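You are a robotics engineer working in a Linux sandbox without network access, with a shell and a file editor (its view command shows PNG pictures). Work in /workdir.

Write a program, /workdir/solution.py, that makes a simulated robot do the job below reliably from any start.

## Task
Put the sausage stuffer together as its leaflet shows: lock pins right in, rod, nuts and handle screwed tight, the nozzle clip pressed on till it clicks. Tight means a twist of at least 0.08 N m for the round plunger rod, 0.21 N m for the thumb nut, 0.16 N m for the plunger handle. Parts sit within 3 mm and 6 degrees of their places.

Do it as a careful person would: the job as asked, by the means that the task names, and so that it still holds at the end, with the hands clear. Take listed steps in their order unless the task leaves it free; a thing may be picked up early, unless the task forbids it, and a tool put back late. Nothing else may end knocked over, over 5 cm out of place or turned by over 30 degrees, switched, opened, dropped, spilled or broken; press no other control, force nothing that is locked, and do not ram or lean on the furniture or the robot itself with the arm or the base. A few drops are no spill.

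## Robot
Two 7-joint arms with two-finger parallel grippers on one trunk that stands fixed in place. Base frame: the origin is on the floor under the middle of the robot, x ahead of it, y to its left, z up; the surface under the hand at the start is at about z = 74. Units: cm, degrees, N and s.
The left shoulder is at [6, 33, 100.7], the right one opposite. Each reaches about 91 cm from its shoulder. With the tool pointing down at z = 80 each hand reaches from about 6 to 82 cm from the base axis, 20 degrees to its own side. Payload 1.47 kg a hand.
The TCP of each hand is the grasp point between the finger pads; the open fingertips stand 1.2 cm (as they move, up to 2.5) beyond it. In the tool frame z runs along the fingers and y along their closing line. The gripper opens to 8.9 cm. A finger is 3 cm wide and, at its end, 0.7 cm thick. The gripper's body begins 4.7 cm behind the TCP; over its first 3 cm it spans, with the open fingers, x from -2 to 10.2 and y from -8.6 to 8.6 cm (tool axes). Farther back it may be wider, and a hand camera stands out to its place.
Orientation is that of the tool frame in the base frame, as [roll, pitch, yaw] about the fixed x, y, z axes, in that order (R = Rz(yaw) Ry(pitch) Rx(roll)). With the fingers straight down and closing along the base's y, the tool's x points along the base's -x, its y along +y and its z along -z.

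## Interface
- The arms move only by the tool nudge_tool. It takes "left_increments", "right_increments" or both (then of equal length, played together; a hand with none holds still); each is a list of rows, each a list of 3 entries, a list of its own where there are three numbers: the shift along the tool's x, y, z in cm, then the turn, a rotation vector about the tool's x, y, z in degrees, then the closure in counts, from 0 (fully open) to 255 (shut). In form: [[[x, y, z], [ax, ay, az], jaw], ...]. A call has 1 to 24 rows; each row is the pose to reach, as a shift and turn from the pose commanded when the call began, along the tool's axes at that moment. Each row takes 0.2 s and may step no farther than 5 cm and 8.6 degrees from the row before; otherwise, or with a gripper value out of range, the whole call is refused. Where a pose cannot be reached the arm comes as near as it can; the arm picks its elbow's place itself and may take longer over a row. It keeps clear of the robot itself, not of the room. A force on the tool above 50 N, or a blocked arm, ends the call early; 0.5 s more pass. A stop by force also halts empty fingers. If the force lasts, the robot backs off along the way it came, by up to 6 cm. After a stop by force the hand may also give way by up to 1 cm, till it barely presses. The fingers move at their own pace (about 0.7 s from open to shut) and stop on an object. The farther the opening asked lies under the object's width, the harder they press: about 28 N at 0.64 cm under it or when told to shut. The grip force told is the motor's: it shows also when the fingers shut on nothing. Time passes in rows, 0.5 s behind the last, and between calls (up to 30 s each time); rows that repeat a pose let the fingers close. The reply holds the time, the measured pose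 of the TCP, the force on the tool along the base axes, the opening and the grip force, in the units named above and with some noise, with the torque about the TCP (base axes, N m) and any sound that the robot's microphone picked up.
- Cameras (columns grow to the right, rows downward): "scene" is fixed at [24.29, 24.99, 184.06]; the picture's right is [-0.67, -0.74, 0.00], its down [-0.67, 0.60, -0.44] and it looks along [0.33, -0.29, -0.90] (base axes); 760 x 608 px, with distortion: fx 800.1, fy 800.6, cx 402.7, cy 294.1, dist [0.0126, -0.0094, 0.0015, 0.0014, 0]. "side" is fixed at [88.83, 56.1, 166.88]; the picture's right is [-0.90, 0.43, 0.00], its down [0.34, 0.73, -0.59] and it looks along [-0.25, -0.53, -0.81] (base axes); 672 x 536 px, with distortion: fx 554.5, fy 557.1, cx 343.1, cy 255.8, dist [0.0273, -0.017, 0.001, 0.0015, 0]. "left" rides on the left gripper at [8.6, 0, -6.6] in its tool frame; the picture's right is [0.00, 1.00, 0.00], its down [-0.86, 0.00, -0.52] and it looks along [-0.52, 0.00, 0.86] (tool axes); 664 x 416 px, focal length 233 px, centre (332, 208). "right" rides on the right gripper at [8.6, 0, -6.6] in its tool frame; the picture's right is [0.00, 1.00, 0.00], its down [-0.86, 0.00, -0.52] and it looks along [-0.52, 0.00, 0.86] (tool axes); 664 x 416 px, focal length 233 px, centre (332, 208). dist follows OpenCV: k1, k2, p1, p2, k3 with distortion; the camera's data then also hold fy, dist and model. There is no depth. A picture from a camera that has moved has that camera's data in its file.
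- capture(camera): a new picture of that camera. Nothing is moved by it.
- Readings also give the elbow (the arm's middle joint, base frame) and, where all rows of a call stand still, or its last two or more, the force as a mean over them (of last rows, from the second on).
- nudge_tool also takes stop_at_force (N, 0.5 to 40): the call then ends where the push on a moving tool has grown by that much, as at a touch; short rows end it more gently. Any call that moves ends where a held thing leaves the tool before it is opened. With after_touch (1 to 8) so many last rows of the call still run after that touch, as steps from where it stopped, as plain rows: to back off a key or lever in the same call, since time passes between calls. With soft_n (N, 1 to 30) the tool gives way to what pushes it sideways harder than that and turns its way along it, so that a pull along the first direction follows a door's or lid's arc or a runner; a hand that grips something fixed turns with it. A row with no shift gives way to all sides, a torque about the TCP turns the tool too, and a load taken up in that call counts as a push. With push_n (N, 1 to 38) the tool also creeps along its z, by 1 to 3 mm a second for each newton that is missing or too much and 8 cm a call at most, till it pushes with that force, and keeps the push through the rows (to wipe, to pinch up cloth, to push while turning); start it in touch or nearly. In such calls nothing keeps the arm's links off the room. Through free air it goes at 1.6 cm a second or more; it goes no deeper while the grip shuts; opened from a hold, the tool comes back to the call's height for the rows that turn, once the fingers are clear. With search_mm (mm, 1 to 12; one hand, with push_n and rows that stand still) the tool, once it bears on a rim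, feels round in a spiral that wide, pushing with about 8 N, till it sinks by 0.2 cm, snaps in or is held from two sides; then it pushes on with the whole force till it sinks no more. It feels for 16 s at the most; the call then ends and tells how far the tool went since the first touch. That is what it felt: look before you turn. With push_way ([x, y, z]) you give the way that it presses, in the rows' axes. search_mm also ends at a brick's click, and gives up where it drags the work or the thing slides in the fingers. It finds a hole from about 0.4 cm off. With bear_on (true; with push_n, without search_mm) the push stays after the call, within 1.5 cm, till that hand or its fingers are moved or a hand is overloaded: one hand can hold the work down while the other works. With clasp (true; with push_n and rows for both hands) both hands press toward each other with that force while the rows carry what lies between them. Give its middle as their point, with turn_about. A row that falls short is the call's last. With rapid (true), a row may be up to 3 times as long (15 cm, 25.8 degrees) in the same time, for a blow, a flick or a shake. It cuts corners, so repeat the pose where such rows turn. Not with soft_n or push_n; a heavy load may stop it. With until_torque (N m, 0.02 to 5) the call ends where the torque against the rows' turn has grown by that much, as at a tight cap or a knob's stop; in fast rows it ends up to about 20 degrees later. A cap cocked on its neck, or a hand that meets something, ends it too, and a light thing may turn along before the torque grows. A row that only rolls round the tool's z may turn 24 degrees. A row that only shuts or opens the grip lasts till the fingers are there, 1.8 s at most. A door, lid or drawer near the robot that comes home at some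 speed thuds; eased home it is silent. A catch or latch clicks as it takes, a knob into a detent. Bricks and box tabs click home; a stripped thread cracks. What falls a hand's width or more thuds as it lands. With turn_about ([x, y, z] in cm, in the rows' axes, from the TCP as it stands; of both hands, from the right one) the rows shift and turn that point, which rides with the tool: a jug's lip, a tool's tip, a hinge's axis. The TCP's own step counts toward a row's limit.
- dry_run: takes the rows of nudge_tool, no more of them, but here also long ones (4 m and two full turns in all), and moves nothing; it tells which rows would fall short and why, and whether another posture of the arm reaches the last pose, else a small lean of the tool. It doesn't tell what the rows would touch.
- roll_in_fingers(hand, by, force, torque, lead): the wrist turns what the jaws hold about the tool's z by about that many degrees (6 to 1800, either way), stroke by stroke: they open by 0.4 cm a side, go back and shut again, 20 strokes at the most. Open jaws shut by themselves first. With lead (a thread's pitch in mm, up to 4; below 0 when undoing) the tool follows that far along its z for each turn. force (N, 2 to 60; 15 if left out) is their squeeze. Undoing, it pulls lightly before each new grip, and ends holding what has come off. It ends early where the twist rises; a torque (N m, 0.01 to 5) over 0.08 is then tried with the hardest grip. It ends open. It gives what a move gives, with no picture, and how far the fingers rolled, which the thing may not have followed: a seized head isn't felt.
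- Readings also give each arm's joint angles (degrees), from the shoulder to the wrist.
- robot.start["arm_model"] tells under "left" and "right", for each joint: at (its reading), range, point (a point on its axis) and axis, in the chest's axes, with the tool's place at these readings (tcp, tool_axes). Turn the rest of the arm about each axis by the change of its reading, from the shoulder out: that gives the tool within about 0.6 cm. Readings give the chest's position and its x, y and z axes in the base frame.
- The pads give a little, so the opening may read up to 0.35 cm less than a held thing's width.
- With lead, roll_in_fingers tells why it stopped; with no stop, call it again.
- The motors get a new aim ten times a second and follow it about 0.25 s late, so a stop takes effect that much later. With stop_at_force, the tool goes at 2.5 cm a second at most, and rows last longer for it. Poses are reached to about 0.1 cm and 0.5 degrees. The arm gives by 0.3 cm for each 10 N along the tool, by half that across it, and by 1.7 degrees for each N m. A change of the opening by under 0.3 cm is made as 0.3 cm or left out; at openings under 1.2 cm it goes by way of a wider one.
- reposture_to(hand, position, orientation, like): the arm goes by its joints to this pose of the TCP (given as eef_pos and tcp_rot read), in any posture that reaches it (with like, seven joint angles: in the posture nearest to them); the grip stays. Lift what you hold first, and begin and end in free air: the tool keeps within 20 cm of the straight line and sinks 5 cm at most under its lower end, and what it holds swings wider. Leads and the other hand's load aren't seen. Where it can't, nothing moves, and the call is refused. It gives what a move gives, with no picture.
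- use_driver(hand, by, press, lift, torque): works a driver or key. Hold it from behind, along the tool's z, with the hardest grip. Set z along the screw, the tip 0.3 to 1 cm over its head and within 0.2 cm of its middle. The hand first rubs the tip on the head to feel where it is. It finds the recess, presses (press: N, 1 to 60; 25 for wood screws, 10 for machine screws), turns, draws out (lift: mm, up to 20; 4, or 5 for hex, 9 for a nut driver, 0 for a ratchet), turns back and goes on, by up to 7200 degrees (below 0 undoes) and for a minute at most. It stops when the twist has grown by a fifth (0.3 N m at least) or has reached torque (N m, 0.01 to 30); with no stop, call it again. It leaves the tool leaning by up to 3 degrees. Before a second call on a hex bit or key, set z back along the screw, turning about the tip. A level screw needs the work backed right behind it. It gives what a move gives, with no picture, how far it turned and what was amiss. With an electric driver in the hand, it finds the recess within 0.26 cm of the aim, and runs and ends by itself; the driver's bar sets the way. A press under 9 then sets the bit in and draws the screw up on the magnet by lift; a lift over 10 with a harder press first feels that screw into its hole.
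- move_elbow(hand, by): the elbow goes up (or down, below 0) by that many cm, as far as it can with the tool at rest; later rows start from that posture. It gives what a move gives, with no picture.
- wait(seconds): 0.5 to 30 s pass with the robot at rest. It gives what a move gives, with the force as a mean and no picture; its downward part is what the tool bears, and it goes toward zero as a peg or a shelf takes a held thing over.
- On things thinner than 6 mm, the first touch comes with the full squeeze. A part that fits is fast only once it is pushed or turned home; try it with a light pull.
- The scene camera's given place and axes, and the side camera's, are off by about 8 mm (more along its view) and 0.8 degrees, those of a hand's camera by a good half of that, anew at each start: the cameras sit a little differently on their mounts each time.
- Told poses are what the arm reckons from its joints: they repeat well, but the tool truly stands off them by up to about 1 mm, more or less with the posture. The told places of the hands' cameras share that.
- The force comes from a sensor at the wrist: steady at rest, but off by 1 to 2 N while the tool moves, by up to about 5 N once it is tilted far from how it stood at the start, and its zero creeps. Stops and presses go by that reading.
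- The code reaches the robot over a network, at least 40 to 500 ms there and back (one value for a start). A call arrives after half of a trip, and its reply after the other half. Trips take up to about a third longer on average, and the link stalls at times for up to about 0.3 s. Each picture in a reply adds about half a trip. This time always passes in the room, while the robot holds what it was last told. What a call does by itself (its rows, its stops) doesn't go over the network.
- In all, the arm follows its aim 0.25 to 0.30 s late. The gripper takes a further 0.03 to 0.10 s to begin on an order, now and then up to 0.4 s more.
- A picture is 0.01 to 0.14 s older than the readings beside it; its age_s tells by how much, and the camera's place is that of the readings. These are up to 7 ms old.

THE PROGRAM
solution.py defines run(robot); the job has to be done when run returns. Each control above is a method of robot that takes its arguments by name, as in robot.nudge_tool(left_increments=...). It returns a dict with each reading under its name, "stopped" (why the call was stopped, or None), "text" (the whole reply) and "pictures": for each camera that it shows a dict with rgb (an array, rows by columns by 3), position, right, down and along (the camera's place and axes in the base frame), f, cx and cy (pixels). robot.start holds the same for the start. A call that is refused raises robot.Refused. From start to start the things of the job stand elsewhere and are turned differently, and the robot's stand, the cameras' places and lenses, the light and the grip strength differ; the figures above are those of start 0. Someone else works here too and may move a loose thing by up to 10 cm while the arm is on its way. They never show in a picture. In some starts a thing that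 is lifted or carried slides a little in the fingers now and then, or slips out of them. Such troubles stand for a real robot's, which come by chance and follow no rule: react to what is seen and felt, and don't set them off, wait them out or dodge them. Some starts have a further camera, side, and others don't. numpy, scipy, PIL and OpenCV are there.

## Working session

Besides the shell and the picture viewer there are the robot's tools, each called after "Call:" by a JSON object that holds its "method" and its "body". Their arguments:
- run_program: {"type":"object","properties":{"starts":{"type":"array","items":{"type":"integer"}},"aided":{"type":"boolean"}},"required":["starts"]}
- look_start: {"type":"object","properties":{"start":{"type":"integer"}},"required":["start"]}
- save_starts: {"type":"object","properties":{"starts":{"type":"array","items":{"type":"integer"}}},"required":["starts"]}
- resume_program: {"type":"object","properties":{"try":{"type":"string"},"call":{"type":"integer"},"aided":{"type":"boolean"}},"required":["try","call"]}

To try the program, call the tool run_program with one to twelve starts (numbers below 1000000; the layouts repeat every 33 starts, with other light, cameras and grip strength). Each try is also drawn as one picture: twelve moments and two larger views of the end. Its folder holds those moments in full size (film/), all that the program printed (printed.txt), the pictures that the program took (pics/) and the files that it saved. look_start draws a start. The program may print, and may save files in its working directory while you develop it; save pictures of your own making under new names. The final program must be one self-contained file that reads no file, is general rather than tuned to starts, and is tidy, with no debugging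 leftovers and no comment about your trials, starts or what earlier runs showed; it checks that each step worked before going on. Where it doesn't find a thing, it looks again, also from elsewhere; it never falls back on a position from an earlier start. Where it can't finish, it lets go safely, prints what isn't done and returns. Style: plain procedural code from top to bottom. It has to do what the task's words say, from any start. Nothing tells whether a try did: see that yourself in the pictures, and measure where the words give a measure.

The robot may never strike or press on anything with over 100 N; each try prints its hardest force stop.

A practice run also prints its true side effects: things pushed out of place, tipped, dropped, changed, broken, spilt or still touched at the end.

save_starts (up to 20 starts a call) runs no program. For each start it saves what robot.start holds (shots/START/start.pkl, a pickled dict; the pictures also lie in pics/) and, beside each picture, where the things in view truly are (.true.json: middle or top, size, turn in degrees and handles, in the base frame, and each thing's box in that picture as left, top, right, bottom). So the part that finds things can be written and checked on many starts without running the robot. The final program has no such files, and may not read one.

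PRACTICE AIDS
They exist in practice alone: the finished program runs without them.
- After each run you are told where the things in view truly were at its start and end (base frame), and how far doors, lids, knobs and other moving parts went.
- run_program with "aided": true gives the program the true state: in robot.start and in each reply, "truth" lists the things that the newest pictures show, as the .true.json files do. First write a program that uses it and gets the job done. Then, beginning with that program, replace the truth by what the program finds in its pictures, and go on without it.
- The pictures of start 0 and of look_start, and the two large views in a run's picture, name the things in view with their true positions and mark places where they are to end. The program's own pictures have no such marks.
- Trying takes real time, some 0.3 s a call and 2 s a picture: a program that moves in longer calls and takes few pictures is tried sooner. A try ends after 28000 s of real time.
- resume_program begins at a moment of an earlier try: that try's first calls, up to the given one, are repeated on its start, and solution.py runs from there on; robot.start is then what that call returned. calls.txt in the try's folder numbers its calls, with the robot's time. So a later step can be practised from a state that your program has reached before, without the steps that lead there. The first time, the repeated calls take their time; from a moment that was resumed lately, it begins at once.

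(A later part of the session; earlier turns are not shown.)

```bash
cd /workdir; cat src/50_sight* src/60_grasp* src/65_survey*
```

```text
# ---------------------------------------------------------------- looking

ON_BENCH = (0.5, 0.5, 0.02, 0, 0, 5)
IN_AIR = (0.25, 0.25, 0.25, 1, 1, 1)
IN_FINGERS = (0.3, 0.05, 0.15, 0.7, 3, 1.5)
SLID = (0.7, 0.05, 0.7, 0.7, 18, 1.5)


def look(hand):
    picture = link["robot"].capture(camera=hand)["pictures"][hand]
    return view_from(hand, picture)


def view_from(hand, picture):
    tool = arms[hand]["pose"].copy()
    tool[:3, :3] = Rotation.from_matrix(np.c_[picture["right"], picture["down"], picture["along"]]).as_matrix() @ MOUNT[:3, :3].T
    view = make_view(hand, picture, tool, arms[hand]["width"])
    view["robot"] = np.vstack([hand_solids(hand, tool), arm_solids(OTHER[hand])])
    return view


def fit_pose(model, pose, views, others, spread, frame, tries=1):
    """Improve a pose by a step along the axes of the frame. Returns it and the share of edges that it meets."""
    blinds = [np.vstack([others, view["robot"]]) for view in views]
    spread = np.array(spread) + 1e-5

    def changed(numbers):
        return stepped(frame, numbers) @ inverse(frame) @ pose

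    def scenes(numbers):
        return [(view, camera_of(view), model, changed(numbers), blind) for view, blind in zip(views, blinds)]

    results = [fit(scenes, spread, (5, 3, 2, 2))]
    for first in np.random.default_rng(0).normal(size=(tries - 1, 6)):
        results.append(fit(scenes, spread, (14, 10, 7, 5, 3, 2, 2), first * spread * (len(results) > 1)))
    most = max(count for _, _, count in results) + 1
    numbers, share, _ = max(results, key=lambda result: result[1] * min(1.0, 1.5 * result[2] / most) - 0.004 * np.linalg.norm(result[0] / spread))
    return changed(numbers), share


def refit(name, views, spread=ON_BENCH, tries=6):
    """Where the pictures show a thing that is near its known place."""
    return fit_pose(shape_of(name), places[name], views, solids_of(other for other in places if other != name), spread,
                    shift(*apply(places[name], middle_of(name))), tries)


def refit_machine(view):
    """Move the base and what is fitted to it to where the picture shows them."""
    names = [name for name in ["base"] + fitted if kind_of(name) in ("base", "gasket", "barrel", "post")]
    machine = joined(*(moved(shape_of(name), places[name]) for name in names))
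    level = shift(z=BENCH - places["base"][2, 3])
    change, share = fit_pose(machine, level, [view], solids_of(name for name in places if name not in names),
                             (0.15, 0.15, 0.05, 0, 0, 0.5), places["base"], 3)
    if share > 0.4:
        places.update({name: change @ places[name] for name in ["base"] + fitted})
    return share


def refit_top(name, view):
    """Where the upper end of a fitted part stands; it may be loose on its seat, or lean."""
    model = shape_of(name)
    upper = dict(model, edges=model["edges"][model["edges"][:, 2] > model["edges"][:, 2].max() - 6])
    pose, share = fit_pose(upper, places[name], [view], solids_of(other for other in places if other != name),
                           (0.18, 0.18, 0, 0, 0, 0), places["base"], 4)
    if share > 0.45:
        places[name] = pose
    return share


def refit_held(view, spread=IN_FINGERS, tries=8):
    """How the picture shows the part lying in the fingers."""
    hand, tool = view["hand"], view["tool"]
    name, grip = held[hand]
    fingers = moved_solids(joined(pad_shape(view["width"]), linkage_shape(view["width"]))["solids"], tool)
    pose, share = fit_pose(shape_of(name), tool @ grip, [dict(view, robot=fingers)], solids_of(places), spread,
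                           tool @ shift(z=fingertip(view["width"]) - 0.8), tries)
    return inverse(tool) @ pose, share


def finger_edges(width):
    """The edges of the finger pads that the hand's own camera sees."""
    y, tip = width / 2 + 0.015, fingertip(width) - 0.2
    edges = []
    for side in SIDES:
        edges += [straight_edge((-1.43, side * y, tip - 3.4), (-1.43, side * y, tip - 0.4), (0, -side, 0), (-1, 0, 0), 0, BLACK),
                  straight_edge((-1.1, side * y, tip), (1.1, side * y, tip), (0, -side, 0), (0, 0, 1), 0, BLACK),
                  straight_edge((1.47, side * (y + 0.05), tip + 0.05), (1.47, side * (y + 0.45), tip + 0.05), (1, 0, 0), (0, 0, 1), 0, BLACK)]
    return shape(edges)


def calibrate(views):
    """Find how the cameras sit on the hands, from pictures of the base and of the fingers."""
    start, others = dict(mounts), solids_of(name for name in places if name != "base")
    pads = [finger_edges(view["width"]) for view in views]
    blinds = [np.vstack([others, view["robot"]]) for view in views]

    def scenes(numbers):
        mount = {hand: stepped(start[hand], numbers[6 * k:6 * k + 6]) for k, hand in enumerate(HANDS, 1)}
        base = stepped(places["base"], numbers[:6])
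        return [scene for view, edges, blind in zip(views, pads, blinds) for camera in [view["tool"] @ mount[view["hand"]]]
                for scene in ((view, camera, SHAPES["base"], base, blind), (view, camera, edges, view["tool"], others[:0]))]

    numbers, share, _ = fit(scenes, (1, 1, 0.05, 0.1, 0.1, 3) + (0.3, 0.3, 0.3, 0.5, 0.5, 0.5) * 2, (12, 9, 6, 4, 3, 2, 2))
    places["base"] = stepped(places["base"], numbers[:6])
    mounts.update({hand: stepped(start[hand], numbers[6 * k:6 * k + 6]) for k, hand in enumerate(HANDS, 1)})
    return share


def viewpoint(point, distance, bearing, slant, roll=0):
    """The tool's pose from which its camera looks at a point, along a bearing and so far off the vertical."""
    return shift(*point) @ turn(z=bearing) @ turn(y=180 - slant) @ turn(z=roll + 90) @ shift(z=-distance) @ inverse(MOUNT)


# ---------------------------------------------------------------- choosing a grip
# A hold is a point of a part, the axis along which the fingers close on it, its width there,
# the room to leave on each side, how far below the point the pads may go, and a cost.

HOLDS = {
    "base": [((0, 0, 6.8), Y, 8.0, 0.44, 0.6, 0)],
    "gasket": [((0, 4.26, 0.29), Y, 0.92, 0.7, 0.2, 0)],
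    "seal": [((0, 3.49, 0.39), Y, 1.03, 0.55, 0.17, 0)],
    "piston": [((0, 0, 2.75), Y, 2.4, 1.0, 0.55, 0)],
    "rod": [((0, 0, 10.6), Y, 1.4, 0.8, 0.9, 0), ((0, 0, 8.0), Y, 1.4, 0.8, 2, 1), ((0, 0, 5.5), Y, 1.4, 0.8, 2, 1)],
    "barrel": [((0, 0, z), Y, 8.7, 0.09, 2.2, cost) for z, cost in ((7, 0), (5.5, 0.5), (8.5, 0.5))],
    "post": [((0, 0, z), axis, 1.4, 0.7, 2, cost) for z, cost in ((9, 0), (11.5, 0.5), (14, 1)) for axis in (X, Y)],
    "pin": [((0.9, 0, 0), Y, 1.85, 0.8, 0.8, 0)],
    "crossbar": [((0, y, 0.7), X, 3.2, 0.9, 0.55, abs(y) / 2) for y in (0, 3)] + [((0, 4, 0.7), Z, 1.4, 0.9, 1.4, 1)],
    "nut": [((0, 0, 1.15), Y, 2.94, 0.9, 0.65, 0)],
    "handle": [((0, 0, 2.1), X, 2.1, 0.9, 1.0, 0), ((0, 0, 1.57), Z, 3.14, 0.9, 0.9, 0), ((0, 3.8, 1.57), Z, 3.14, 0.9, 0.9, 0.5)],
    "nozzle": [((-3.9, 0, 0), Y, 2.15, 0.8, 0.9, 0)],
    "clip": [((0, 0, 0.3), Y, 5.9, 0.7, 0.9, 0), ((0, 0, 0.7), Z, 1.38, 0.5, 0.6, 3), ((0, 0, 0.7), X, 1.38, 0.7, 0.6, 3)],
}
# How far each part goes in, along its way, from where it can first touch.
TRAVELS = {"gasket": 1.4, "piston": 0.2, "seal": 1.0, "rod": 1.35, "barrel": 16.8, "post": 3.3, "pin": 3.0, "crossbar": 5.4,
           "nut": 1.25, "handle": 1.3, "nozzle": 3.7, "clip": 1.4}
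LEADING = {"barrel": (0.0, 0, 0), "post": (0.0, 0, 0), "pin": (5.0, 0, 0), "nozzle": (0.0, 0, 0)}
SHORT = {"gasket": 1.6, "seal": 1.0, "pin": 1.4}
STANDOFF = 5.0
MEETING_PLACE = (42, 0, 98)
SCREWED = ("rod", "nut", "handle")
PASSED = ("rod", "post", "crossbar", "handle", "nozzle", "clip", "barrel")


def way_of(name):
    return X if kind_of(name) == "pin" else -Z


def grips_of(name, pose, holds=None):
    """All ways to take a part that lies so."""
    grips, seen = [], set()
    for (point, axis, width, slack, sink, cost), twin in itertools.product(holds or HOLDS[kind_of(name)], SYMMETRIES[kind_of(name)]):
        point, axis = apply(pose @ twin, point), (pose @ twin)[:3, :3] @ axis
        if abs(axis[2]) > 0.3:
            continue
        sink = min(sink, point[2] - BENCH - 0.17)
        for tilt, flip in itertools.product(range(-75, 76, 15), (0, 180)):
            sine, cosine = abs(np.sin(np.radians(tilt))), np.cos(np.radians(tilt))
            inset = min(1.5, max(sink / 2, sink - 1.3 * cosine) / max(sine, 1e-3))
            depth = min(1.5, (sink - inset * sine) / cosine)
            upright = aimed(point, axis * axis[2] - Z, np.cross(Z, axis))
            tool = upright @ turn(y=-tilt) @ shift(np.sign(tilt) * (inset - 1.5), 0, depth - fingertip(width)) @ turn(z=flip)
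            key = tuple(np.round(tool[:3].ravel() + 0.013, 1))
            if key not in seen:
                seen.add(key)
                grips.append({"tool": tool, "grip": inverse(tool) @ pose, "width": width, "opening": min(width + 2 * slack, WIDEST),
                              "cost": cost + (tilt / (50 if sink > 0.45 else 8)) ** 2 + 0.3 * (1.5 - inset) / sink, "twin": twin})
    return grips


def grip_key(grip):
    """The same for grips that differ only by the part's symmetry."""
    return tuple(np.round((grip["grip"] @ grip["twin"])[:3].ravel() + 0.013, 1))


def crowding(others, poses, width, in_room=True):
    """The cost of coming close to other things at these poses of the hand; infinite where it would touch."""
    fingers = housing = 4.0
    for tool in poses:
        fingers = min(fingers, gap(others, placed(finger_skin(round(width, 1)), tool)))
        housing = min(housing, gap(others, placed(HOUSING_SKIN, tool)))
        housing = min(housing, gap(ROOM["solids"], placed(linkage_skin(round(width, 1)), tool))) if in_room else housing
        if min(fingers, housing) < 0.08:
            return np.inf
    return 3 * ramp(fingers, 1.0, 0.08) ** 2 + 3 * ramp(housing, 2.0, 0.08) ** 2


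def reach_cost(hand, poses):
    spare = min(spare_reach(hand, tool) for tool in poses)
    return np.inf if spare < 0.25 else 2 * ramp(spare, 3, 0.25) ** 2


def lift_of(name):
    """Far enough up to be clear of the rack or of whatever the part lies beside."""
    return 4.5 if kind_of(name) in ("post", "rod") else 2.0


def taking(hand, name, grip, without=()):
    """The cost of taking a part with this grip, and the posture for it."""
    tool = grip["tool"]
    approach = [tool @ shift(z=-back) for back in (0, 2.5, STANDOFF)]
    lifted = shift(z=lift_of(name)) @ tool
    cost = reach_cost(hand, [tool, lifted, approach[-1]])
    others, own = solids_of(other for other in places if other not in (name, *without)), np.vstack([ROOM["solids"], solids_of([name])])
    if cost == np.inf or min(hand_gap(own, pose, grip["opening"]) for pose in approach[:2]) < 0.03:
        return np.inf, None
    cost += max(crowding(others, approach, grip["opening"]), crowding(others, [tool, lifted], grip["width"]))
    if cost == np.inf:
        return np.inf, None
    posture, awkward = best_posture(hand, tool, np.vstack([ROOM["solids"], others]), onward=(approach[-1], lifted))
    return cost + awkward, posture


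def leaving(hand, name, grip, goals, back):
    """The cheapest of these goals for a part so gripped, which comes to it from the offset back: cost, goal and posture."""
    others = solids_of(other for other in places if other != name)
    options = []
    for goal in goals:
        tool = goal @ inverse(grip["grip"])
        cost = reach_cost(hand, [tool, shift(*back) @ tool]) if tool[2, 2] < 0.1 else np.inf
        if cost < np.inf:
            options.append((cost + strain(hand, postures_for(hand, tool)).min(initial=np.inf), cost, goal, tool))
    best = np.inf, None, None
    for bound, cost, goal, tool in sorted(options, key=lambda option: option[0]):
        if bound >= best[0]:
            break
        if hand_gap(ROOM["solids"], tool, grip["width"]) < 0.03:
            continue
        cost += crowding(others, [shift(*share * back) @ tool for share in (0, 0.3, 0.6, 1)], grip["width"]) / 2
        if cost < np.inf:
            cost += crowding(others, [tool @ shift(z=-away) for away in (0, 2.5, STANDOFF)], min(grip["width"] + 0.55, WIDEST)) / 2
        if cost < best[0]:
            onward = shift(*back) @ tool, tool @ shift(z=-STANDOFF)
            posture, awkward = best_posture(hand, tool, np.vstack([ROOM["solids"], others]), onward=onward)
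            best = min(best, (cost + awkward, goal, posture), key=lambda option: option[0])
    return best


def choose_grip(name, afterwards, hands=HANDS, without=()):
    """The best hand and grip for a part, given afterwards(hand, grip), the cost of what is to be done with it."""
    options = []
    for hand, grip in itertools.product(hands, grips_of(name, places[name])):
        again = sum((name, hand) == earlier[:2] and angle_between(grip["tool"][:3, 2] + grip["tool"][:3, 0], earlier[2]) < 20 for earlier in tried)
        grip = dict(grip, cost=grip["cost"] + 1.2 * max(again - 1, 0))
        cost = grip["cost"] + reach_cost(hand, [grip["tool"], shift(z=lift_of(name)) @ grip["tool"]])
        if cost < np.inf:
            options.append((cost, hand, grip))
    best, later = {"total": np.inf}, {}
    for bound, hand, grip in sorted(options, key=lambda option: option[0]):
        key = hand, grip_key(grip)
        if bound + later.get(key, 0) >= best["total"]:
            continue
        cost, posture = taking(hand, name, grip, without)
        if cost + grip["cost"] < best["total"] and key not in later:
            later[key] = afterwards(hand, grip)
        if cost + grip["cost"] + later.get(key, 0) < best["total"]:
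            best = dict(grip, hand=hand, posture=posture, total=cost + grip["cost"] + later[key])
    return best if best["total"] < np.inf else None


def seat_of(name):
    return places["base"] @ SEATS[name]


def blindness(name, grip, way):
    """The cost of a grip from which the camera cannot watch the part's leading end go in."""
    eye = apply(inverse(grip["grip"]), MOUNT[:3, 3])
    point = np.array(LEADING.get(kind_of(name), (0.0, 0.0, 0.0))) + (kind_of(name) == "barrel") * 4.4 * unit(eye * (1, 1, 0))
    off_axis, off_middle = angle_between(point - eye, way), angle_between(apply(grip["grip"], point) - MOUNT[:3, 3], MOUNT[:3, 2])
    return 4 * ramp(off_axis, 22, 10) + 4 * ramp(off_axis, 55, 85) ** 2 + 6 * ramp(off_middle, 30, 42)


def on_axis(grip):
    """Whether the wrist can screw a part that is so gripped."""
    return grip["grip"][2, 2] < -0.995 and np.hypot(*grip["grip"][:2, 3]) < 0.6


def seating(hand, name, grip):
    """The best way to bring a part, so gripped, to its seat."""
    kind, seat = kind_of(name), seat_of(name)
    if (kind in SCREWED and not on_axis(grip)) or (kind == "clip" and grip["width"] < 5):
        return np.inf, None, None
    way = seat[:3, :3] @ way_of(name)
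    short = SHORT.get(kind, 0)
    goals = [shift(*-short * way) @ seat @ twin for twin in SYMMETRIES[kind]]
    if kind == "rod" and arms[OTHER[hand]]["jaw"] == 255 and OTHER[hand] not in held:
        goals = [goal for goal in goals if (goal @ inverse(grip["grip"]))[:2, 0] @ arms[OTHER[hand]]["pose"][:2, 2] > 0]
    cost, goal, posture = leaving(hand, name, grip, goals, -max(TRAVELS[kind] + 2 - short, 2.5) * way)
    return cost + (blindness(name, grip, way_of(name)) if kind in LEADING else 0), goal, posture


def choose_touch(tools, back, width, without, hands=HANDS):
    """The best hand and pose, of these, for a push with empty fingers that comes from the offset back."""
    others = solids_of(name for name in places if name not in without)
    best = {"total": np.inf}
    for hand, (cost, tool) in itertools.product(hands, tools):
        way = [shift(*share * back) @ tool for share in (0, 0.5, 1)]
        cost += reach_cost(hand, way)
        cost += crowding(others, way, width) if cost < best["total"] else np.inf
        if cost < best["total"]:
            posture, awkward = best_posture(hand, tool, np.vstack([ROOM["solids"], others]), onward=way[-1:])
            best = min(best, {"total": cost + awkward, "hand": hand, "tool": tool, "posture": posture}, key=lambda option: option["total"])
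    if best["total"] == np.inf:
        raise Trouble(f"no hand can press on the {without[0]}")
    return best["hand"], best["tool"], best["posture"]


def seating_grips(hand, name):
    """The grips with which a hand could fit a part, the best first."""
    costs, grips = {}, []
    for grip in grips_of(name, seat_of(name)):
        key = grip_key(grip)
        if key not in costs:
            costs[key] = grip["cost"] + seating(hand, name, grip)[0]
        if costs[key] < np.inf:
            grips.append(dict(grip, hand=hand, total=costs[key]))
    return sorted(grips, key=lambda grip: grip["total"])


def meeting(giver, given, wanted):
    """How the part, so gripped, can be passed on into one of the wanted grips: that grip with its place and postures."""
    taker, solids = OTHER[giver], obstacles()
    fingers = moved_solids(joined(pad_shape(given["opening"]), linkage_shape(given["opening"]), HOUSING, CAMERA)["solids"], inverse(given["grip"]))
    pairs = []
    for grip in wanted:
        if len(pairs) < 12 and angle_between(grip["grip"][2, :3], given["grip"][2, :3]) > 70:
            poses = [inverse(grip["grip"]) @ shift(z=-back) for back in (0, 2.5, STANDOFF)]
            pairs += [(grip["total"] + cost, grip) for cost in [crowding(fingers, poses, grip["opening"], False)] if cost < np.inf]
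    best = {"total": np.inf}
    for bound, grip in sorted(pairs, key=lambda pair: pair[0])[:3]:
        grips = {giver: given["grip"], taker: grip["grip"]}
        frame = aimed(inverse(grips[taker])[:3, 3], grips["right"][2, :3] - grips["left"][2, :3], (0.6, 0.5, 0.4))
        for spin, swing in itertools.product(range(0, 360, 30), (0, 25, -25)):
            pose = shift(*MEETING_PLACE) @ turn(x=swing - 90) @ turn(z=spin) @ inverse(frame)
            tools = {hand: pose @ inverse(grips[hand]) for hand in HANDS}
            if all(tool[2, 2] < 0.2 and hand_gap(solids, tool @ shift(z=-2), WIDEST) > 2 for tool in tools.values()):
                postures = {hand: best_posture(hand, tools[hand], solids) for hand in HANDS}
                total = bound + sum(cost for _, cost in postures.values()) / 2
                if total < best["total"]:
                    best = dict(grip, total=total, place=pose, posture=postures[taker][0], offering=postures[giver][0])
    return best


# ---------------------------------------------------------------- looking round

def look_from(hand, tools):
    """Take a picture from the first of these poses that the hand can get to. Returns a list of it, or an empty one."""
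    solids = np.vstack([obstacles(), arm_solids(OTHER[hand])])
    for tool in tools:
        if spare_reach(hand, tool) > 1.5 and hand_gap(solids, tool, WIDEST) > 3 and best_posture(hand, tool, solids)[1] < 6:
            travel(hand, tool)
            return [look(hand)]
    return []


def bench_views(hand, offset):
    """Pictures of a hand's half of the bench."""
    make_way_for(hand)
    set_jaws(hand, WIDEST)
    views = []
    side = np.sign(SHOULDERS[hand][1])
    for x, y, tilt, yaw in ((39, 12, 0, 0), (56, 13, 15, 5), (57, 30, 15, 20), (39, 29, 0, 25)):
        views += look_from(hand, (shift(x - back + offset[0], side * (y + offset[1]), 102 + up) @ turn(z=-side * yaw) @ turn(y=-tilt) @ DOWN
                                  for back, up in ((0, 0), (0, 4), (4, 8), (10, 8))))
    return views


def close_views(hand, point):
    """Pictures of a place from several sides."""
    make_way_for(hand)
    ahead, views = heading(point - SHOULDERS[hand]), []
    for bearing, roll, slants in ((ahead, 0, range(30, 70, 5)), (ahead, 180, range(-10, 40, 5)), (ahead * 2.5, 0, range(55, 80, 5))):
        views += look_from(hand, (viewpoint(point, distance, bearing, slant, roll) for slant in slants for distance in (21, 25)))
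    return views


def on_bench(view, grid):
    """The pixels of a grid of points, and which of these the picture shows."""
    seen = apply(inverse(camera_of(view)), grid)
    pixels = pixels_of(view, seen)
    shown = (seen[..., 2] > 1) & (pixels > 0).all(-1) & (pixels < view["shades"].shape[1::-1]).all(-1)
    shown[shown] = ~hidden(view["robot"], camera_of(view)[:3, 3], grid[shown], margin=-0.3)
    return pixels, shown


def find_wall(view):
    """The wall stands where the bench's wood ends on the right, and no nearer than the elbow is now."""
    ys = np.arange(-42, -70, -0.2)
    pixels, shown = on_bench(view, np.stack(np.meshgrid(np.arange(30, 60), ys, BENCH), axis=-1)[:, :, 0])
    shades = sample(view["shades"], pixels)
    warmth = np.ma.median(np.ma.array(shades[..., 1:].sum(2) / (shades[..., 0] + 12), mask=~shown), axis=1)
    edge = ys[3 + (warmth[:-6] - warmth[6:]).argmax()]
    set_wall(0)
    set_wall(min(edge, wall_room("right", arms["right"]["joints"])[0]))
```

```bash
cd /workdir; cat src/70_handling*
```

```text
# ---------------------------------------------------------------- taking and putting

def grasp(name, grip, spread=ON_BENCH):
    """Go to a part, look at it once more, and close the fingers on it."""
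    hand = grip["hand"]
    tried.append((name, hand, grip["tool"][:3, 2] + grip["tool"][:3, 0]))
    set_jaws(hand, grip["opening"])
    travel(hand, grip["tool"] @ shift(z=-STANDOFF), grip["posture"])
    view = look(hand)
    pose, share = refit(name, [view], spread)
    if share < 0.65:
        pose, share = max((pose, share + 0.1), refit(name, [view], np.multiply(spread, 3), 30), key=lambda result: result[1])
    if share < 0.5:
        note_lost(name, places[name])
        raise Trouble(f"the {name} is not where it was")
    places[name] = pose
    tool = pose @ inverse(grip["grip"])
    if apart(grip["tool"], tool) > 1.5:
        raise Trouble(f"the {name} has moved")
    glide(hand, tool @ shift(z=1 - STANDOFF))
    if not glide(hand, tool, 0.5, stop_at_force=8):
        raise Trouble(f"the fingers met something on their way to the {name}")
    set_jaws(hand, 0)
    if not -0.5 < arms[hand]["width"] - grip["width"] < 0.4:
        set_jaws(hand, grip["opening"])
        raise Trouble(f"the fingers did not close on the {name} as they should")
    arms[hand]["gripped"] = arms[hand]["width"]


def note_grip(name, grip):
    offset = (inverse(arms[grip["hand"]]["pose"]) @ places.pop(name))[:3, 3] - grip["grip"][:3, 3]
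    held[grip["hand"]] = name, shift(offset[0], 0, offset[2]) @ grip["grip"]


def take(name, grip):
    """Pick a part up and see how it lies in the fingers."""
    hand = grip["hand"]
    make_way_for(hand)
    grasp(name, grip)
    note_grip(name, grip)
    glide(hand, shift(z=lift_of(name)) @ arms[hand]["aim"], 0.8)
    check_grip(look(hand))


def check_grip(view):
    """Note how the part lies in the fingers. Returns whether it has slid in them or cannot be made out."""
    hand = view["hand"]
    name, before = held[hand]
    grip, share = refit_held(view)
    if share < 0.8:
        far, better = refit_held(view, SLID, 40)
        grip, share = (far, better) if better > share + 0.13 else (grip, share)
    if share < 0.3:
        return True
    held[hand] = name, grip
    change = step_between(before, grip)
    return np.linalg.norm(change[:3]) > 0.7 or np.linalg.norm(change[3:]) > 6


def grip_of(hand):
    return {"grip": held[hand][1], "width": arms[hand]["width"], "opening": min(arms[hand]["width"] + 1.2, WIDEST)}


def draw_back(hand, opening=1.2):
    """Open the fingers by so much and draw them back."""
    set_jaws(hand, arms[hand]["width"] + opening)
    glide(hand, arms[hand]["aim"] @ shift(z=-STANDOFF), 0.8)


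def let_go(hand):
    name, grip = held.pop(hand)
    places[name] = arms[hand]["pose"] @ grip
    draw_back(hand, 0.65 if kind_of(name) in ("pin", "seal", "gasket") else 1.2)


def hand_over(giver, plan):
    """Pass a part to the other hand."""
    taker, name = OTHER[giver], held[giver][0]
    make_way_for(giver)
    travel(giver, plan["place"] @ inverse(held[giver][1]), plan["offering"])
    check_grip(look(giver))
    load = held.pop(giver)
    places[name] = arms[giver]["pose"] @ load[1]
    try:
        grasp(name, dict(plan, tool=places[name] @ inverse(plan["grip"])), IN_AIR)
    except Trouble:
        lost.pop(name, None)
        places.pop(name, None)
        held[giver] = load
        raise
    note_grip(name, plan)
    draw_back(giver)
    check_grip(look(taker))
    make_way_for(taker)


def work_room(base):
    """The room that the hands need round the base and under the nozzle."""
    return moved_solids(joined(box((-7.5, 7.5), (-12.5, 12.5), (0, 6)), box((-16, 0), (-4, 4), (0, 6)))["solids"], base)


def free_spots(name, rest, keep_free):
    """Poses on the open bench for a part that is to lie so, in several headings."""
    solids, spots = np.vstack([solids_of(other for other in places if other != name), keep_free]), []
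    side = np.clip(places[name][1, 3], -20, 20) if name in places else 0
    headings = turned(name, [rest])
    for pose in headings[::1 + len(headings) // 9]:
        options, chosen = [], []
        for x, y in itertools.product(range(36, 70, 3), range(-33, 40, 3)):
            balls = placed(part_skin(kind_of(name)), shift(x, y) @ pose)
            space = gap(solids, balls) if balls[:, 0].min() > 31 and balls[:, 1].min() > ROOM["wall"] + 9 else 0
            options += [(2 * (4 - space) + np.hypot(x - 48, y - side) / 10, x, y)] if space > 1.5 else []
        for cost, x, y in sorted(options):
            if len(chosen) < (3 if len(headings) > 1 else 8) and all(np.hypot(x - u, y - v) > 8 for _, u, v in chosen):
                chosen.append((cost, x, y))
        spots += [(cost, shift(x, y) @ pose) for cost, x, y in chosen]
    return spots


def good_spots(name, rest, base, keep_free):
    """Free spots, each with the cost of fitting the part from there when its turn has come, the best first."""
    spots, rated, now, costs = free_spots(name, rest, np.vstack([keep_free, work_room(base)])), [], dict(places), {}

    def afterwards(hand, grip):
        if (hand, grip_key(grip)) not in costs:
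            costs[hand, grip_key(grip)] = seating(hand, name, grip)[0]
        return costs[hand, grip_key(grip)]

    places.update({step: base @ SEATS[step] for step in ("base",) + STEPS[:STEPS.index(name)] if step not in fitted})
    for cost, spot in spots:
        places[name] = spot
        grip = choose_grip(name, afterwards)
        rated.append((cost / 2 + (grip["total"] if grip else 20), spot))
    places.clear()
    places.update(now)
    return sorted(rated, key=lambda pair: pair[0])


def spot_groups(name, rests, base, keep_free):
    """Groups of spots for a part, each with its cost; those of the handiest rest and the least cost come first."""
    for rest in rests:
        rated = good_spots(name, rest, base, keep_free)
        for start, end in ((0, 2), (2, 6), (6, 40)):
            if rated[start:end]:
                yield rated[start][0], [spot for _, spot in rated[start:end]]


def put_down(hand, spots):
    """Lay the part in the hand on the best of these spots."""
    name = held[hand][0]
    for _ in range(3):
        _, spot, posture = leaving(hand, name, grip_of(hand), spots, 2.5 * Z)
        if spot is None:
            raise Trouble(f"there is nowhere to put the {name} down")
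        travel(hand, shift(z=2.5) @ spot @ inverse(held[hand][1]), posture)
        if not check_grip(look(hand)):
            break
    glide(hand, shift(z=0.6) @ spot @ inverse(held[hand][1]), 0.8, stop_at_force=5)
    glide(hand, shift(z=-0.3) @ spot @ inverse(held[hand][1]), 0.2, stop_at_force=3)
    let_go(hand)
    places[name] = spot
    places[name], share = refit(name, [look(hand)])
    if share < 0.45:
        note_lost(name, spot)
        raise Trouble(f"the {name} did not stay where it was put")


def move_part(name, rests, base, keep_free, limit=np.inf):
    """Move a loose part to a free spot that costs less than the limit. Returns whether there was a way."""
    for cost, spots in spot_groups(name, rests, base, keep_free):
        grip = choose_grip(name, lambda hand, grip: leaving(hand, name, grip, spots, 2.5 * Z)[0]) if cost < limit else None
        if grip and grip["total"] < 9:
            take(name, grip)
            put_down(grip["hand"], spots)
            return True
    return False


def put_aside(name, base, keep_free):
    if not move_part(name, [resting(name, places[name])], base, keep_free):
        raise Trouble(f"the {name} cannot be moved out of the way")


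def set_down(hand):
    """Lay down the part in the hand."""
    name = held[hand][0]
    groups = spot_groups(name, rests_of(name), places["base"], solids_of([]))
    put_down(hand, next((spots for _, spots in groups if leaving(hand, name, grip_of(hand), spots, 2.5 * Z)[0] < 9), []))


def loose_parts():
    return [name for name in places if name in SEATS and name not in ["base"] + fitted]


def plan_pickup(name, without=()):
    """The best grip for a part: to fit it at once, else to pass it to the other hand, else to lay it down nearer."""
    grip = choose_grip(name, lambda hand, grip: seating(hand, name, grip)[0], without=without)
    if grip is None and kind_of(name) in PASSED:
        wanted = {hand: seating_grips(OTHER[hand], name) for hand in HANDS}
        grip = choose_grip(name, lambda hand, grip: meeting(hand, grip, wanted[hand])["total"], without=without)
    return grip


def pick_up(name):
    """Take a part, or its twin if that is easier to get at; or else clear the way to it, or lay it down better."""
    for twin in [other for other in loose_parts() if kind_of(other) == kind_of(name) and other != name] + [name]:
        grip = plan_pickup(name)
        if grip:
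            break
        places[name], places[twin] = places[twin], places[name]
    if grip:
        if grip["total"] < 7.5 or kind_of(name) in PASSED[:2] or not move_part(name, rests_of(name)[:1], places["base"], solids_of([]), grip["total"] - 2):
            take(name, grip)
        return
    movable = [other for other in loose_parts() if other != name and kind_of(other) not in ("post", "rod")]
    movable.sort(key=lambda other: gap(solids_of([other]), np.r_[places[name][:3, 3] - (6, 0, 0), 20][None]))
    if move_part(name, rests_of(name), places["base"], solids_of([]), 20):
        return
    for without in [[other] for other in movable[:3]] + [movable]:
        grip = plan_pickup(name, without) or choose_grip(name, lambda hand, grip: 0, without=without)
        if grip:
            hand = joined(pad_shape(grip["opening"]), linkage_shape(grip["opening"]), HOUSING, CAMERA, tube(6, -40, -15))
            needed = np.vstack([moved_solids(hand["solids"], grip["tool"] @ shift(z=-back)) for back in (0, STANDOFF)])
            spaces = {other: gap(needed, placed(part_skin(kind_of(other)), places[other])) for other in without}
            if spaces and min(spaces.values()) < 1:
                return put_aside(min(spaces, key=spaces.get), places["base"], needed)
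    if not move_part(name, rests_of(name), places["base"], solids_of([])):
        raise Trouble(f"no hand can get at the {name}")


def fetch(name):
    """Get a part into a hand so that it can be fitted, and return that hand."""
    for _ in range(10):
        hand, part = next(((hand, held[hand][0]) for hand in held), (None, None))
        if hand is None:
            pick_up(name)
        elif part == name and seating(hand, name, grip_of(hand))[0] < np.inf:
            return hand
        else:
            plan = meeting(hand, grip_of(hand), seating_grips(OTHER[hand], name) if part == name and kind_of(name) in PASSED else [])
            if plan["total"] < np.inf:
                hand_over(hand, plan)
            else:
                set_down(hand)
    raise Trouble(f"no hand gets a good grip on the {name}")


def swept_by_base(goal):
    step = step_between(places["base"], goal)
    plate = box((-6.6, 6.6), (-10.8, 10.8), (0, 6))["solids"]
    return np.vstack([moved_solids(plate, stepped(places["base"], step * share)) for share in np.linspace(0, 1, 5)])


def in_the_way(solids, space):
    return [name for name in places if name != "base" and gap(solids, placed(part_skin(kind_of(name)), places[name])) < space]


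def base_goal():
    """Where both hands reach down on to the finished stuffer, with the least clearing up to get it there."""
    best = np.inf, None
    for x, y in itertools.product(range(56, 67), range(-8, 11)):
        goal = shift(x, y, places["base"][2, 3])
        cost = np.linalg.norm(goal[:2, 3] - places["base"][:2, 3]) / 10
        cost += sum(1.5 * ramp(spare_reach(hand, goal @ shift(z=28) @ DOWN), 4.5, 0.5) ** 2 + reach_cost(hand, [goal @ shift(z=28) @ DOWN]) for hand in HANDS)
        if cost < best[0]:
            swept = swept_by_base(goal)
            cost += sum(1 if name in SEATS else 0.5 for name in in_the_way(swept, 2.2)) + 99 * any(name not in SEATS for name in in_the_way(swept, 0.8))
            best = min(best, (cost, goal), key=lambda pair: pair[0])
    return best[1]


def bring_base_near():
    """The base is too heavy to lift, so it is slid along the bench."""
    goal = base_goal()
    if apart(places["base"], goal) < 1.5:
        return
    swept = swept_by_base(goal)
    for name in loose_parts():
        if name in in_the_way(np.vstack([swept, work_room(goal)]) if name == "clip" else swept, 2.2):
            put_aside(name, goal, swept)
    way = [stepped(places["base"], step_between(places["base"], goal) * share) for share in (0.25, 0.5, 0.75, 1)]
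    grip = choose_grip("base", lambda hand, grip: sum(leaving(hand, "base", grip, [pose], 0 * Z)[0] for pose in way) / 4)
    if grip is None:
        raise Trouble("no hand can slide the base nearer")
    hand = grip["hand"]
    make_way_for(hand)
    grasp("base", grip)
    held[hand] = "base", inverse(arms[hand]["pose"]) @ places.pop("base")
    glide(hand, goal @ inverse(held[hand][1]), 0.6)
    let_go(hand)
    places["base"][2, 3] = goal[2, 3]
    places["base"], share = refit("base", [look(hand)])
    if share < 0.5:
        note_lost("base", places["base"])
        raise Trouble("the base is not where it was slid to")
```

```bash
cd /workdir; cat src/80_steps* src/90_run*
```

```text
# ---------------------------------------------------------------- bringing a part to its seat

GUIDES = {"seal": ["piston"], "rod": ["piston"], "crossbar": ["post 1", "post 2"], "nut 1": ["post 1"], "nut 2": ["post 2"], "handle": ["rod"]}
ASIDE = {"crossbar": 4.5, "handle": 3.0, "nut": 2.5, "clip": 1.8}      # held so far aside, the part does not hide where it goes
ENTERED = {"rod": 1.0, "nut": 0.95, "handle": 0.97, "clip": 0.95}      # so far from its seat, the part is surely on its way in


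def load_pose(hand):
    return arms[hand]["pose"] @ held[hand][1]


def bring(hand, pose, pace, **options):
    """Glide so that the part in the hand comes to a pose."""
    return glide(hand, pose @ inverse(held[hand][1]), pace, **options)


def guided_seat(name):
    """A part's seat, shifted as far as the parts that it goes on to stand off theirs."""
    offsets = [places[guide][:3, 3] - seat_of(guide)[:3, 3] for guide in GUIDES.get(name, ["base"])]
    return shift(*np.mean(offsets, axis=0)[:2]) @ seat_of(name)


def line_up(hand, name):
    """Hold a part just short of where it goes in. Returns its goal, as this hand's camera sees it, and the way in."""
    kind, way = kind_of(name), places["base"][:3, :3] @ way_of(name)
    _, goal, posture = seating(hand, name, grip_of(hand))
    if goal is None:
        raise Trouble(f"the {name} lies badly in the fingers")
    on_seat = inverse(seat_of(name)) @ goal
    entry = TRAVELS[kind] - SHORT.get(kind, 0)
    side = (goal @ inverse(held[hand][1]))[:3, 1] * (1, 1, 0)
    side = places["base"][:3, 0] if kind == "clip" else side
    side = ASIDE.get(kind, 0) * side * (-1 if side @ (goal[:3, 3] - SHOULDERS[hand]) > 0 else 1)
    travel(hand, shift(*side - max(entry + 2, 2.5) * way) @ goal @ inverse(held[hand][1]), posture)
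    hover = -max((2.7 if kind == "barrel" else entry) + 0.7, 0.7) * way
    for attempt in range(4):
        view = look(hand)
        if check_grip(view):
            raise Trouble(f"the {name} has slid in the fingers")
        if attempt == 0 or name not in GUIDES:
            refit_machine(view)
        for guide in GUIDES.get(name, ()) if attempt == 0 or kind not in ASIDE else ():
            refit_top(guide, view)
        goal = guided_seat(name) @ on_seat
        error = step_between(shift(*hover) @ goal, load_pose(hand))
        if attempt and np.linalg.norm(error[:3]) < 0.3:
            break
        if not bring(hand, shift(*hover) @ goal, 0.8, stop_at_force=5):
            raise Trouble(f"the {name} met something on its way")
    bring(hand, shift(*hover) @ goal, 0.8, stop_at_force=5)
    return goal, way


def insert(hand, name):
    """Put the part in the hand on its seat, feeling round for the way in where it catches."""
    kind = kind_of(name)
    goal, way = line_up(hand, name)
    bring(hand, shift(*(0 if kind in SHORT else 0.3) * way) @ goal, 0.15, stop_at_force=4)
    for width in (3, 5, None):
        if (goal[:3, 3] - load_pose(hand)[:3, 3]) @ way < ENTERED.get(kind, 0.4):
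            return
        if width and kind not in ("gasket", "seal", "piston"):
            nudge(hand, [np.zeros(6)] * 2, push_n=8, search_mm=width, push_way=(way @ arms[hand]["aim"][:3, :3]).tolist())
    raise Trouble(f"the {name} did not go in")


def entered(name, pose):
    """Whether a part that lies so is on its seat or well on its way in."""
    kind, offset = kind_of(name), inverse(seat_of(name)) @ pose
    short = -offset[:3, 3] @ way_of(name)
    aside = np.linalg.norm(offset[:3, 3] + short * way_of(name))
    upright = angle_between(offset[:3, :3] @ way_of(name), way_of(name)) < (15 if kind in SHORT else 6)
    return upright and aside < 0.7 and -0.6 < short < ENTERED.get(kind, 0.4) + SHORT.get(kind, 0)


def note_fitted(name):
    places[name] = guided_seat(name)
    fitted.extend({name} - set(fitted))


def seen_on_seat(hand, name, spread=(0.25, 0.25, 0.25, 3, 3, 0)):
    """Look at a fitted part. Returns its pose in the axes of its seat, and how well the picture shows it."""
    view = look(hand)
    refit_machine(view)
    pose, share = refit(name, [view], spread)
    return inverse(seat_of(name)) @ pose, share


def press(hand, tool, posture, back, force):
    """Push with the fingers from the offset back towards a pose. Returns how far short of it they stop."""
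    make_way_for(hand)
    travel(hand, shift(*back) @ tool, posture)
    glide(hand, shift(*-(0.3 + 0.03 * force) * unit(back)) @ tool, 0.2, stop_at_force=force)
    short = (arms[hand]["pose"][:3, 3] - tool[:3, 3]) @ unit(back)
    glide(hand, shift(*back + 1.5 * Z) @ tool, 0.8)
    return short


def level_ring(hand, name):
    """Press a ring down where it has caught on its way."""
    thickness, width = {"gasket": (0.58, 8.35), "seal": (0.78, 6.75)}[name]
    for _ in range(4):
        pose, share = seen_on_seat(hand, name)
        if share < 0.35 or np.hypot(*pose[:2, 3]) > 1.0:
            break
        if angle_between(pose[:3, 2], Z) < 2.5 and pose[2, 3] < 0.18:
            return
        top = seat_of(name) @ shift(*pose[:2, 3], thickness + fingertip(width)) @ turn(z=heading(pose[:3, 2]))
        tools = [(abs(wrapped(angle - 90, 180)) / 15, top @ turn(z=angle) @ DOWN) for angle in range(0, 360, 30)]
        hand, tool, posture = choose_touch(tools, 3 * Z, width, [name, "piston", "base"])
        set_jaws(hand, width)
        press(hand, tool, posture, 3 * Z, 7)
    fitted.remove(name)
    note_lost(name, places[name])
    raise Trouble(f"the {name} does not lie on its seat")


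def push_pin_home(name):
    """The fingers that hold a pin cannot follow it right in, so a fingertip pushes it the rest of the way."""
    seat = seat_of(name)
    tools = [(abs(swing) / 30 + abs(tilt - 35) / 30, seat @ turn(z=swing) @ DOWN @ turn(y=-tilt) @ shift(1.5, 0, -fingertip(0)))
             for tilt in (25, 35, 45) for swing in (0, 20, -20)]
    hand, tool, posture = choose_touch(tools, -3 * seat[:3, 0], 0, [name])
    set_jaws(hand, 0)
    for force, height in ((8, 0), (14, 0.3), (14, -0.3)):
        if press(hand, shift(z=height) @ tool, posture, -3 * seat[:3, 0], force) < 0.35:
            return
    raise Trouble(f"the {name} does not go right in")


def press_clip(hand):
    """If the clip has not clicked under the fingers that held it, press it on with a fingertip."""
    top = seat_of("clip") @ shift(0.2, 0, 1.38)
    tools = [(abs(tilt - 35) / 20, top @ shift(z=0.7 * np.sin(np.radians(tilt))) @ turn(y=-tilt) @ DOWN @ turn(z=spin) @ shift(z=-fingertip(0)))
             for tilt in (35, 45, 55) for spin in (90, -90)]
    for force in (30, 38, None):
        if any("snap" in sound or "click" in sound for sound in sounds):
            return hand
        if force:
            hand, tool, posture = choose_touch(tools, 2 * Z - places["base"][:3, 0] / 4, 0, ["clip"])
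            set_jaws(hand, 0)
            press(hand, tool, posture, 2 * Z - places["base"][:3, 0] / 4, force)
    raise Trouble("the clip does not click")


# ---------------------------------------------------------------- screwing

TIGHT = {"rod": 0.08, "nut": 0.21, "handle": 0.16}
PITCH = {"rod": 0.1, "nut": 0.125, "handle": 0.1}
ROLL_LIMIT = 160
GIVE = 0.05         # cm that the arm gives along the tool for each newton


def rolled(hand):
    """How far the last joint stands from the middle of its range; clockwise seen from above counts up."""
    return SIGNS[hand][6] * arms[hand]["joints"][6]


def roll(hand, angle, sink=0.0, pace=23.5, **options):
    count = int(np.ceil(abs(angle) / pace)) or 1
    return nudge(hand, [np.array([0, 0, sink, 0, 0, angle]) * row / count for row in range(1, count + 1)], **options)


def twist(hand):
    return arms[hand]["torque"][2]


def upright(hand, place):
    """The tool's pose at a place, pointing straight down and turned as it is now."""
    return aimed(place, -Z, arms[hand]["aim"][:3, 0])


def regrip(hand, name, place, back):
    """Open the fingers, turn the wrist back and close them again. Returns the twist that is read with no load."""
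    clear = 2.4 if name == "handle" else 0.7 * arms[hand]["crept"]
    set_jaws(hand, arms[hand]["gripped"] + 1.3)
    if clear:
        glide(hand, upright(hand, place + clear * Z), 1.3)
    roll(hand, -back)
    unloaded = twist(hand)
    there = glide(hand, upright(hand, place), 0.7, stop_at_force=8)
    if there:
        set_jaws(hand, 0)
    if not there or abs(arms[hand]["width"] - arms[hand]["gripped"]) > 0.45:
        raise Trouble(f"the fingers lost their hold on the {name}")
    return unloaded


def tighten(hand, name, place):
    """Turn on in small steps till the twist is well above what is asked, or the fingers slip above it."""
    unloaded, twists = regrip(hand, name, place, max(0, rolled(hand) - 40)), [0.0]
    for _ in range(18):
        nudge(hand, [np.array([0, 0, 0, 0, 0, 4.0])] * 2)
        twists.append(twist(hand) - unloaded)
        if np.mean(twists[-2:]) > 1.5 * TIGHT[kind_of(name)]:
            return True
    return np.mean(twists[-6:]) > 1.15 * TIGHT[kind_of(name)]


def tighten_handle(hand, place):
    """Nothing holds the plunger but the piston's friction, so the fingertips press on the handle as they turn it.

    The handle ends along the crossbar. Returns whether it is tight.
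    """
    top = place + (load_pose(hand)[2, 3] + 3.14 + fingertip(6) - arms[hand]["pose"][2, 3]) * Z
    left = (heading(load_pose(hand)[:3, 0]) - heading(places["base"][:3, 0]) - 50) % 180 + 50
    across, twists = 90, []
    set_jaws(hand, arms[hand]["gripped"] + 1.3)
    while left > 1:
        glide(hand, upright(hand, top + 0.8 * Z), 1.0)
        roll(hand, (rolled(hand) + across + ROLL_LIMIT) % 180 - ROLL_LIMIT - rolled(hand))
        set_jaws(hand, 6)
        unloaded, weightless = twist(hand), arms[hand]["force"][2]
        if glide(hand, upright(hand, top - 0.5 * Z), 0.2, stop_at_force=4):
            raise Trouble("the fingertips missed the handle")
        for _ in range(3):
            nudge(hand, [np.array([0, 0, GIVE * (25 + weightless - arms[hand]["force"][2]), 0, 0, 0])] * 2)
        angle = min(left, 130)
        for _ in range(4):
            roll(hand, angle / 4, pace=5)
            twists.append(twist(hand) - unloaded)
            if twists[-1] > 0.8:
                raise Trouble("the handle is caught on something")
        left, across = left - angle, 0
    glide(hand, upright(hand, top + 0.8 * Z), 0.5)
    roll(hand, 90 if rolled(hand) < 0 else -90)
    return np.mean(twists[-3:]) > 1.2 * TIGHT["handle"]


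def screw_tight(hand, name):
    """Screw on the part in the hand, which has entered its thread."""
    kind = kind_of(name)
    place = np.r_[load_pose(hand)[:2, 3], arms[hand]["pose"][2, 3]]
    lowest = place[2] + seat_of(name)[2, 3] - load_pose(hand)[2, 3] - 0.1
    for _ in range(26):
        back = rolled(hand) + ROLL_LIMIT
        regrip(hand, name, place, back // 180 * 180 if kind == "handle" else back)
        angle = min(ROLL_LIMIT - rolled(hand), 180 if kind == "handle" else 320)
        sink, before = PITCH[kind] * angle / 360, rolled(hand)
        if kind == "handle":
            nudge(hand, [np.array([0, 0, 8 * GIVE, 0, 0, 0])])
        stopped = roll(hand, angle, sink, until_torque=0.065)["stopped"]
        place[2] = max(lowest, place[2] - sink * (rolled(hand) - before) / angle)
        if (stopped or place[2] == lowest) and (tighten_handle(hand, place) if kind == "handle" else tighten(hand, name, place)):
            return
    raise Trouble(f"the {name} does not come tight")


def take_hold(name, hands):
    """Grip a screwed part again where it stands, and return the hand that does."""
    def room(hand, grip):
        return crowding(arm_solids(OTHER[hand]), [grip["tool"], grip["tool"] @ shift(z=-STANDOFF)], WIDEST) if on_axis(grip) else np.inf

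    grip = choose_grip(name, room, hands)
    if grip is None:
        raise Trouble(f"no hand can turn the {name}")
    grasp(name, grip, IN_AIR)
    note_grip(name, grip)
    return grip["hand"]


def hold_piston(hand):
    """Grip the piston's hub so that the other hand has room to turn the rod."""
    sweep = moved_solids(joined(tube(4, 20, 23), tube(7.5, 23, 28), tube(11.5, 28, 60))["solids"], places["base"])
    grip = choose_grip("piston", lambda hand, grip: crowding(sweep, [grip["tool"]], grip["opening"]), [hand], ("seal",))
    if grip is None:
        raise Trouble("no hand can hold the piston")
    make_way_for(hand)
    grasp("piston", grip, (0.2, 0.2, 0.02, 0, 0, 0))


def centre_plunger(hand):
    """The barrel fits closely, so the plunger is lifted by its rod and set down in the very middle."""
    for _ in range(4):
        view = look(hand)
        refit_machine(view)
        refit_top("piston", view)
        offset = (places["piston"] - seat_of("piston"))[:2, 3]
        if np.linalg.norm(offset) < 0.11:
            break
        start = arms[hand]["aim"]
        glide(hand, shift(z=0.5) @ start)
        glide(hand, shift(*-offset, 0.5) @ start)
        glide(hand, shift(*-offset, -0.2) @ start, 0.15, stop_at_force=3)
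        places["piston"] = seat_of("piston")
    places["seal"] = guided_seat("seal")


# ---------------------------------------------------------------- the job

def confirm(hand, name):
    """See that a part is on its seat, from more sides if the first look leaves a doubt."""
    views = [look(hand)]
    refit_machine(views[0])
    for second in (False, True):
        views += close_views(hand, apply(places[name], middle_of(name))) if second else []
        pose, share = refit(name, views, (0.25, 0.25, 0.25, 2, 2, 4))
        offset = apply(pose, middle_of(name)) - apply(seat_of(name), middle_of(name))
        if share > 0.4 and abs(offset).max() < 0.45 and angle_between(pose[:3, 2], Z) < 6:
            return
    fitted.remove(name)
    note_lost(name, places[name])
    raise Trouble(f"the {name} is not on its seat")


def bring_to_seat(name):
    """Get a part on to its seat, and return the hand that holds it there or looks at it."""
    hand = "left" if SEATS[name][1, 3] >= 0 else "right"
    there = name in places and entered(name, places[name])
    hand = hand if there else fetch(name)
    if name == "rod" and name not in fitted:
        hold_piston(OTHER[hand])
    else:
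        make_way_for(hand)
    if not there:
        sounds.clear()
        insert(hand, name)
    elif kind_of(name) in SCREWED and name not in fitted:
        take_hold(name, [hand])
    else:
        set_jaws(hand, WIDEST)
        close_views(hand, apply(places[name], middle_of(name)))
    return hand


def fit_part(name):
    kind, hand = kind_of(name), bring_to_seat(name)
    if hand in held:
        if kind in SCREWED:
            screw_tight(hand, name)
        if kind == "rod":
            draw_back(OTHER[hand])
            make_way_for(hand)
            centre_plunger(hand)
        if kind == "clip":
            bring(hand, shift(z=-1.0) @ load_pose(hand), 0.15, stop_at_force=24)
        let_go(hand)
    note_fitted(name)
    if kind in ("gasket", "seal"):
        level_ring(hand, name)
    elif kind == "pin":
        push_pin_home(name)
    else:
        confirm(press_clip(hand) if kind == "clip" else hand, name)


def get_clear(hand):
    """Take a hand, and what it holds, back from whatever it is close to."""
    tool = arms[hand]["pose"]
    if hand in held:
        name = held[hand][0]
        if name == "base" or (kind_of(name) in SCREWED and entered(name, load_pose(hand))):
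            return let_go(hand)
        way, offset = places["base"][:3, :3] @ way_of(name), load_pose(hand)[:3, 3] - seat_of(name)[:3, 3]
        if np.linalg.norm(np.cross(offset, way)) < 2:
            glide(hand, shift(*-way * max(0, TRAVELS[kind_of(name)] + 2 + offset @ way)) @ tool, 0.5, stop_at_force=15)
        elif arm_gap(hand, arms[hand]["joints"], obstacles()) < 1.5:
            glide(hand, shift(z=2) @ tool, 0.5, stop_at_force=8)
    elif lost or hand_gap(np.vstack([obstacles(), arm_solids(OTHER[hand])]), tool, arms[hand]["width"]) < 1.5:
        if apart(tool, rest_pose(hand)) > 2:
            draw_back(hand, 1.2 * (arms[hand]["jaw"] == 255))


def recover(start_afresh):
    """Get the hands clear, and know again where each part is."""
    for hand in sorted(HANDS, key=lambda hand: hand in held):
        get_clear(hand)
    for hand in list(held) if lost or start_afresh else ():
        set_down(hand)
    if lost or start_afresh:
        find_lost()


def keep_trying(step, *arguments):
    """Do a step; after each trouble put things in order and try it again. Returns whether it was done."""
    tried.clear()
    for attempt in range(8):
        try:
            if attempt and step is not survey:
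                recover(attempt % 2 == 0)
            step(*arguments)
            return True
        except (Trouble, link["robot"].Refused) as trouble:
            print(f"Trouble: {trouble}.")
            if "cannot be found" in str(trouble):
                break
    return False


def finish():
    """Leave nothing in the hands and take them well clear."""
    for hand in HANDS:
        with contextlib.suppress(Trouble, link["robot"].Refused):
            get_clear(hand)
    for hand in sorted(HANDS, key=lambda hand: -arms[hand]["pose"][0, 3]):
        with contextlib.suppress(Trouble, link["robot"].Refused):
            if hand in held:
                set_down(hand)
            travel(hand, rest_pose(hand))


def run(robot):
    link["robot"] = robot
    take_readings(robot.start)
    for hand in HANDS:
        learn_wood(hand, robot.start["pictures"][hand])
    find_wall(view_from("right", robot.start["pictures"]["right"]))
    left = list(STEPS)
    if keep_trying(survey) and keep_trying(bring_base_near):
        while left and keep_trying(fit_part, left[0]):
            left.pop(0)
    finish()
    print("Not done: " + ", ".join(left) + "." if left else "The sausage stuffer is put together.")
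```

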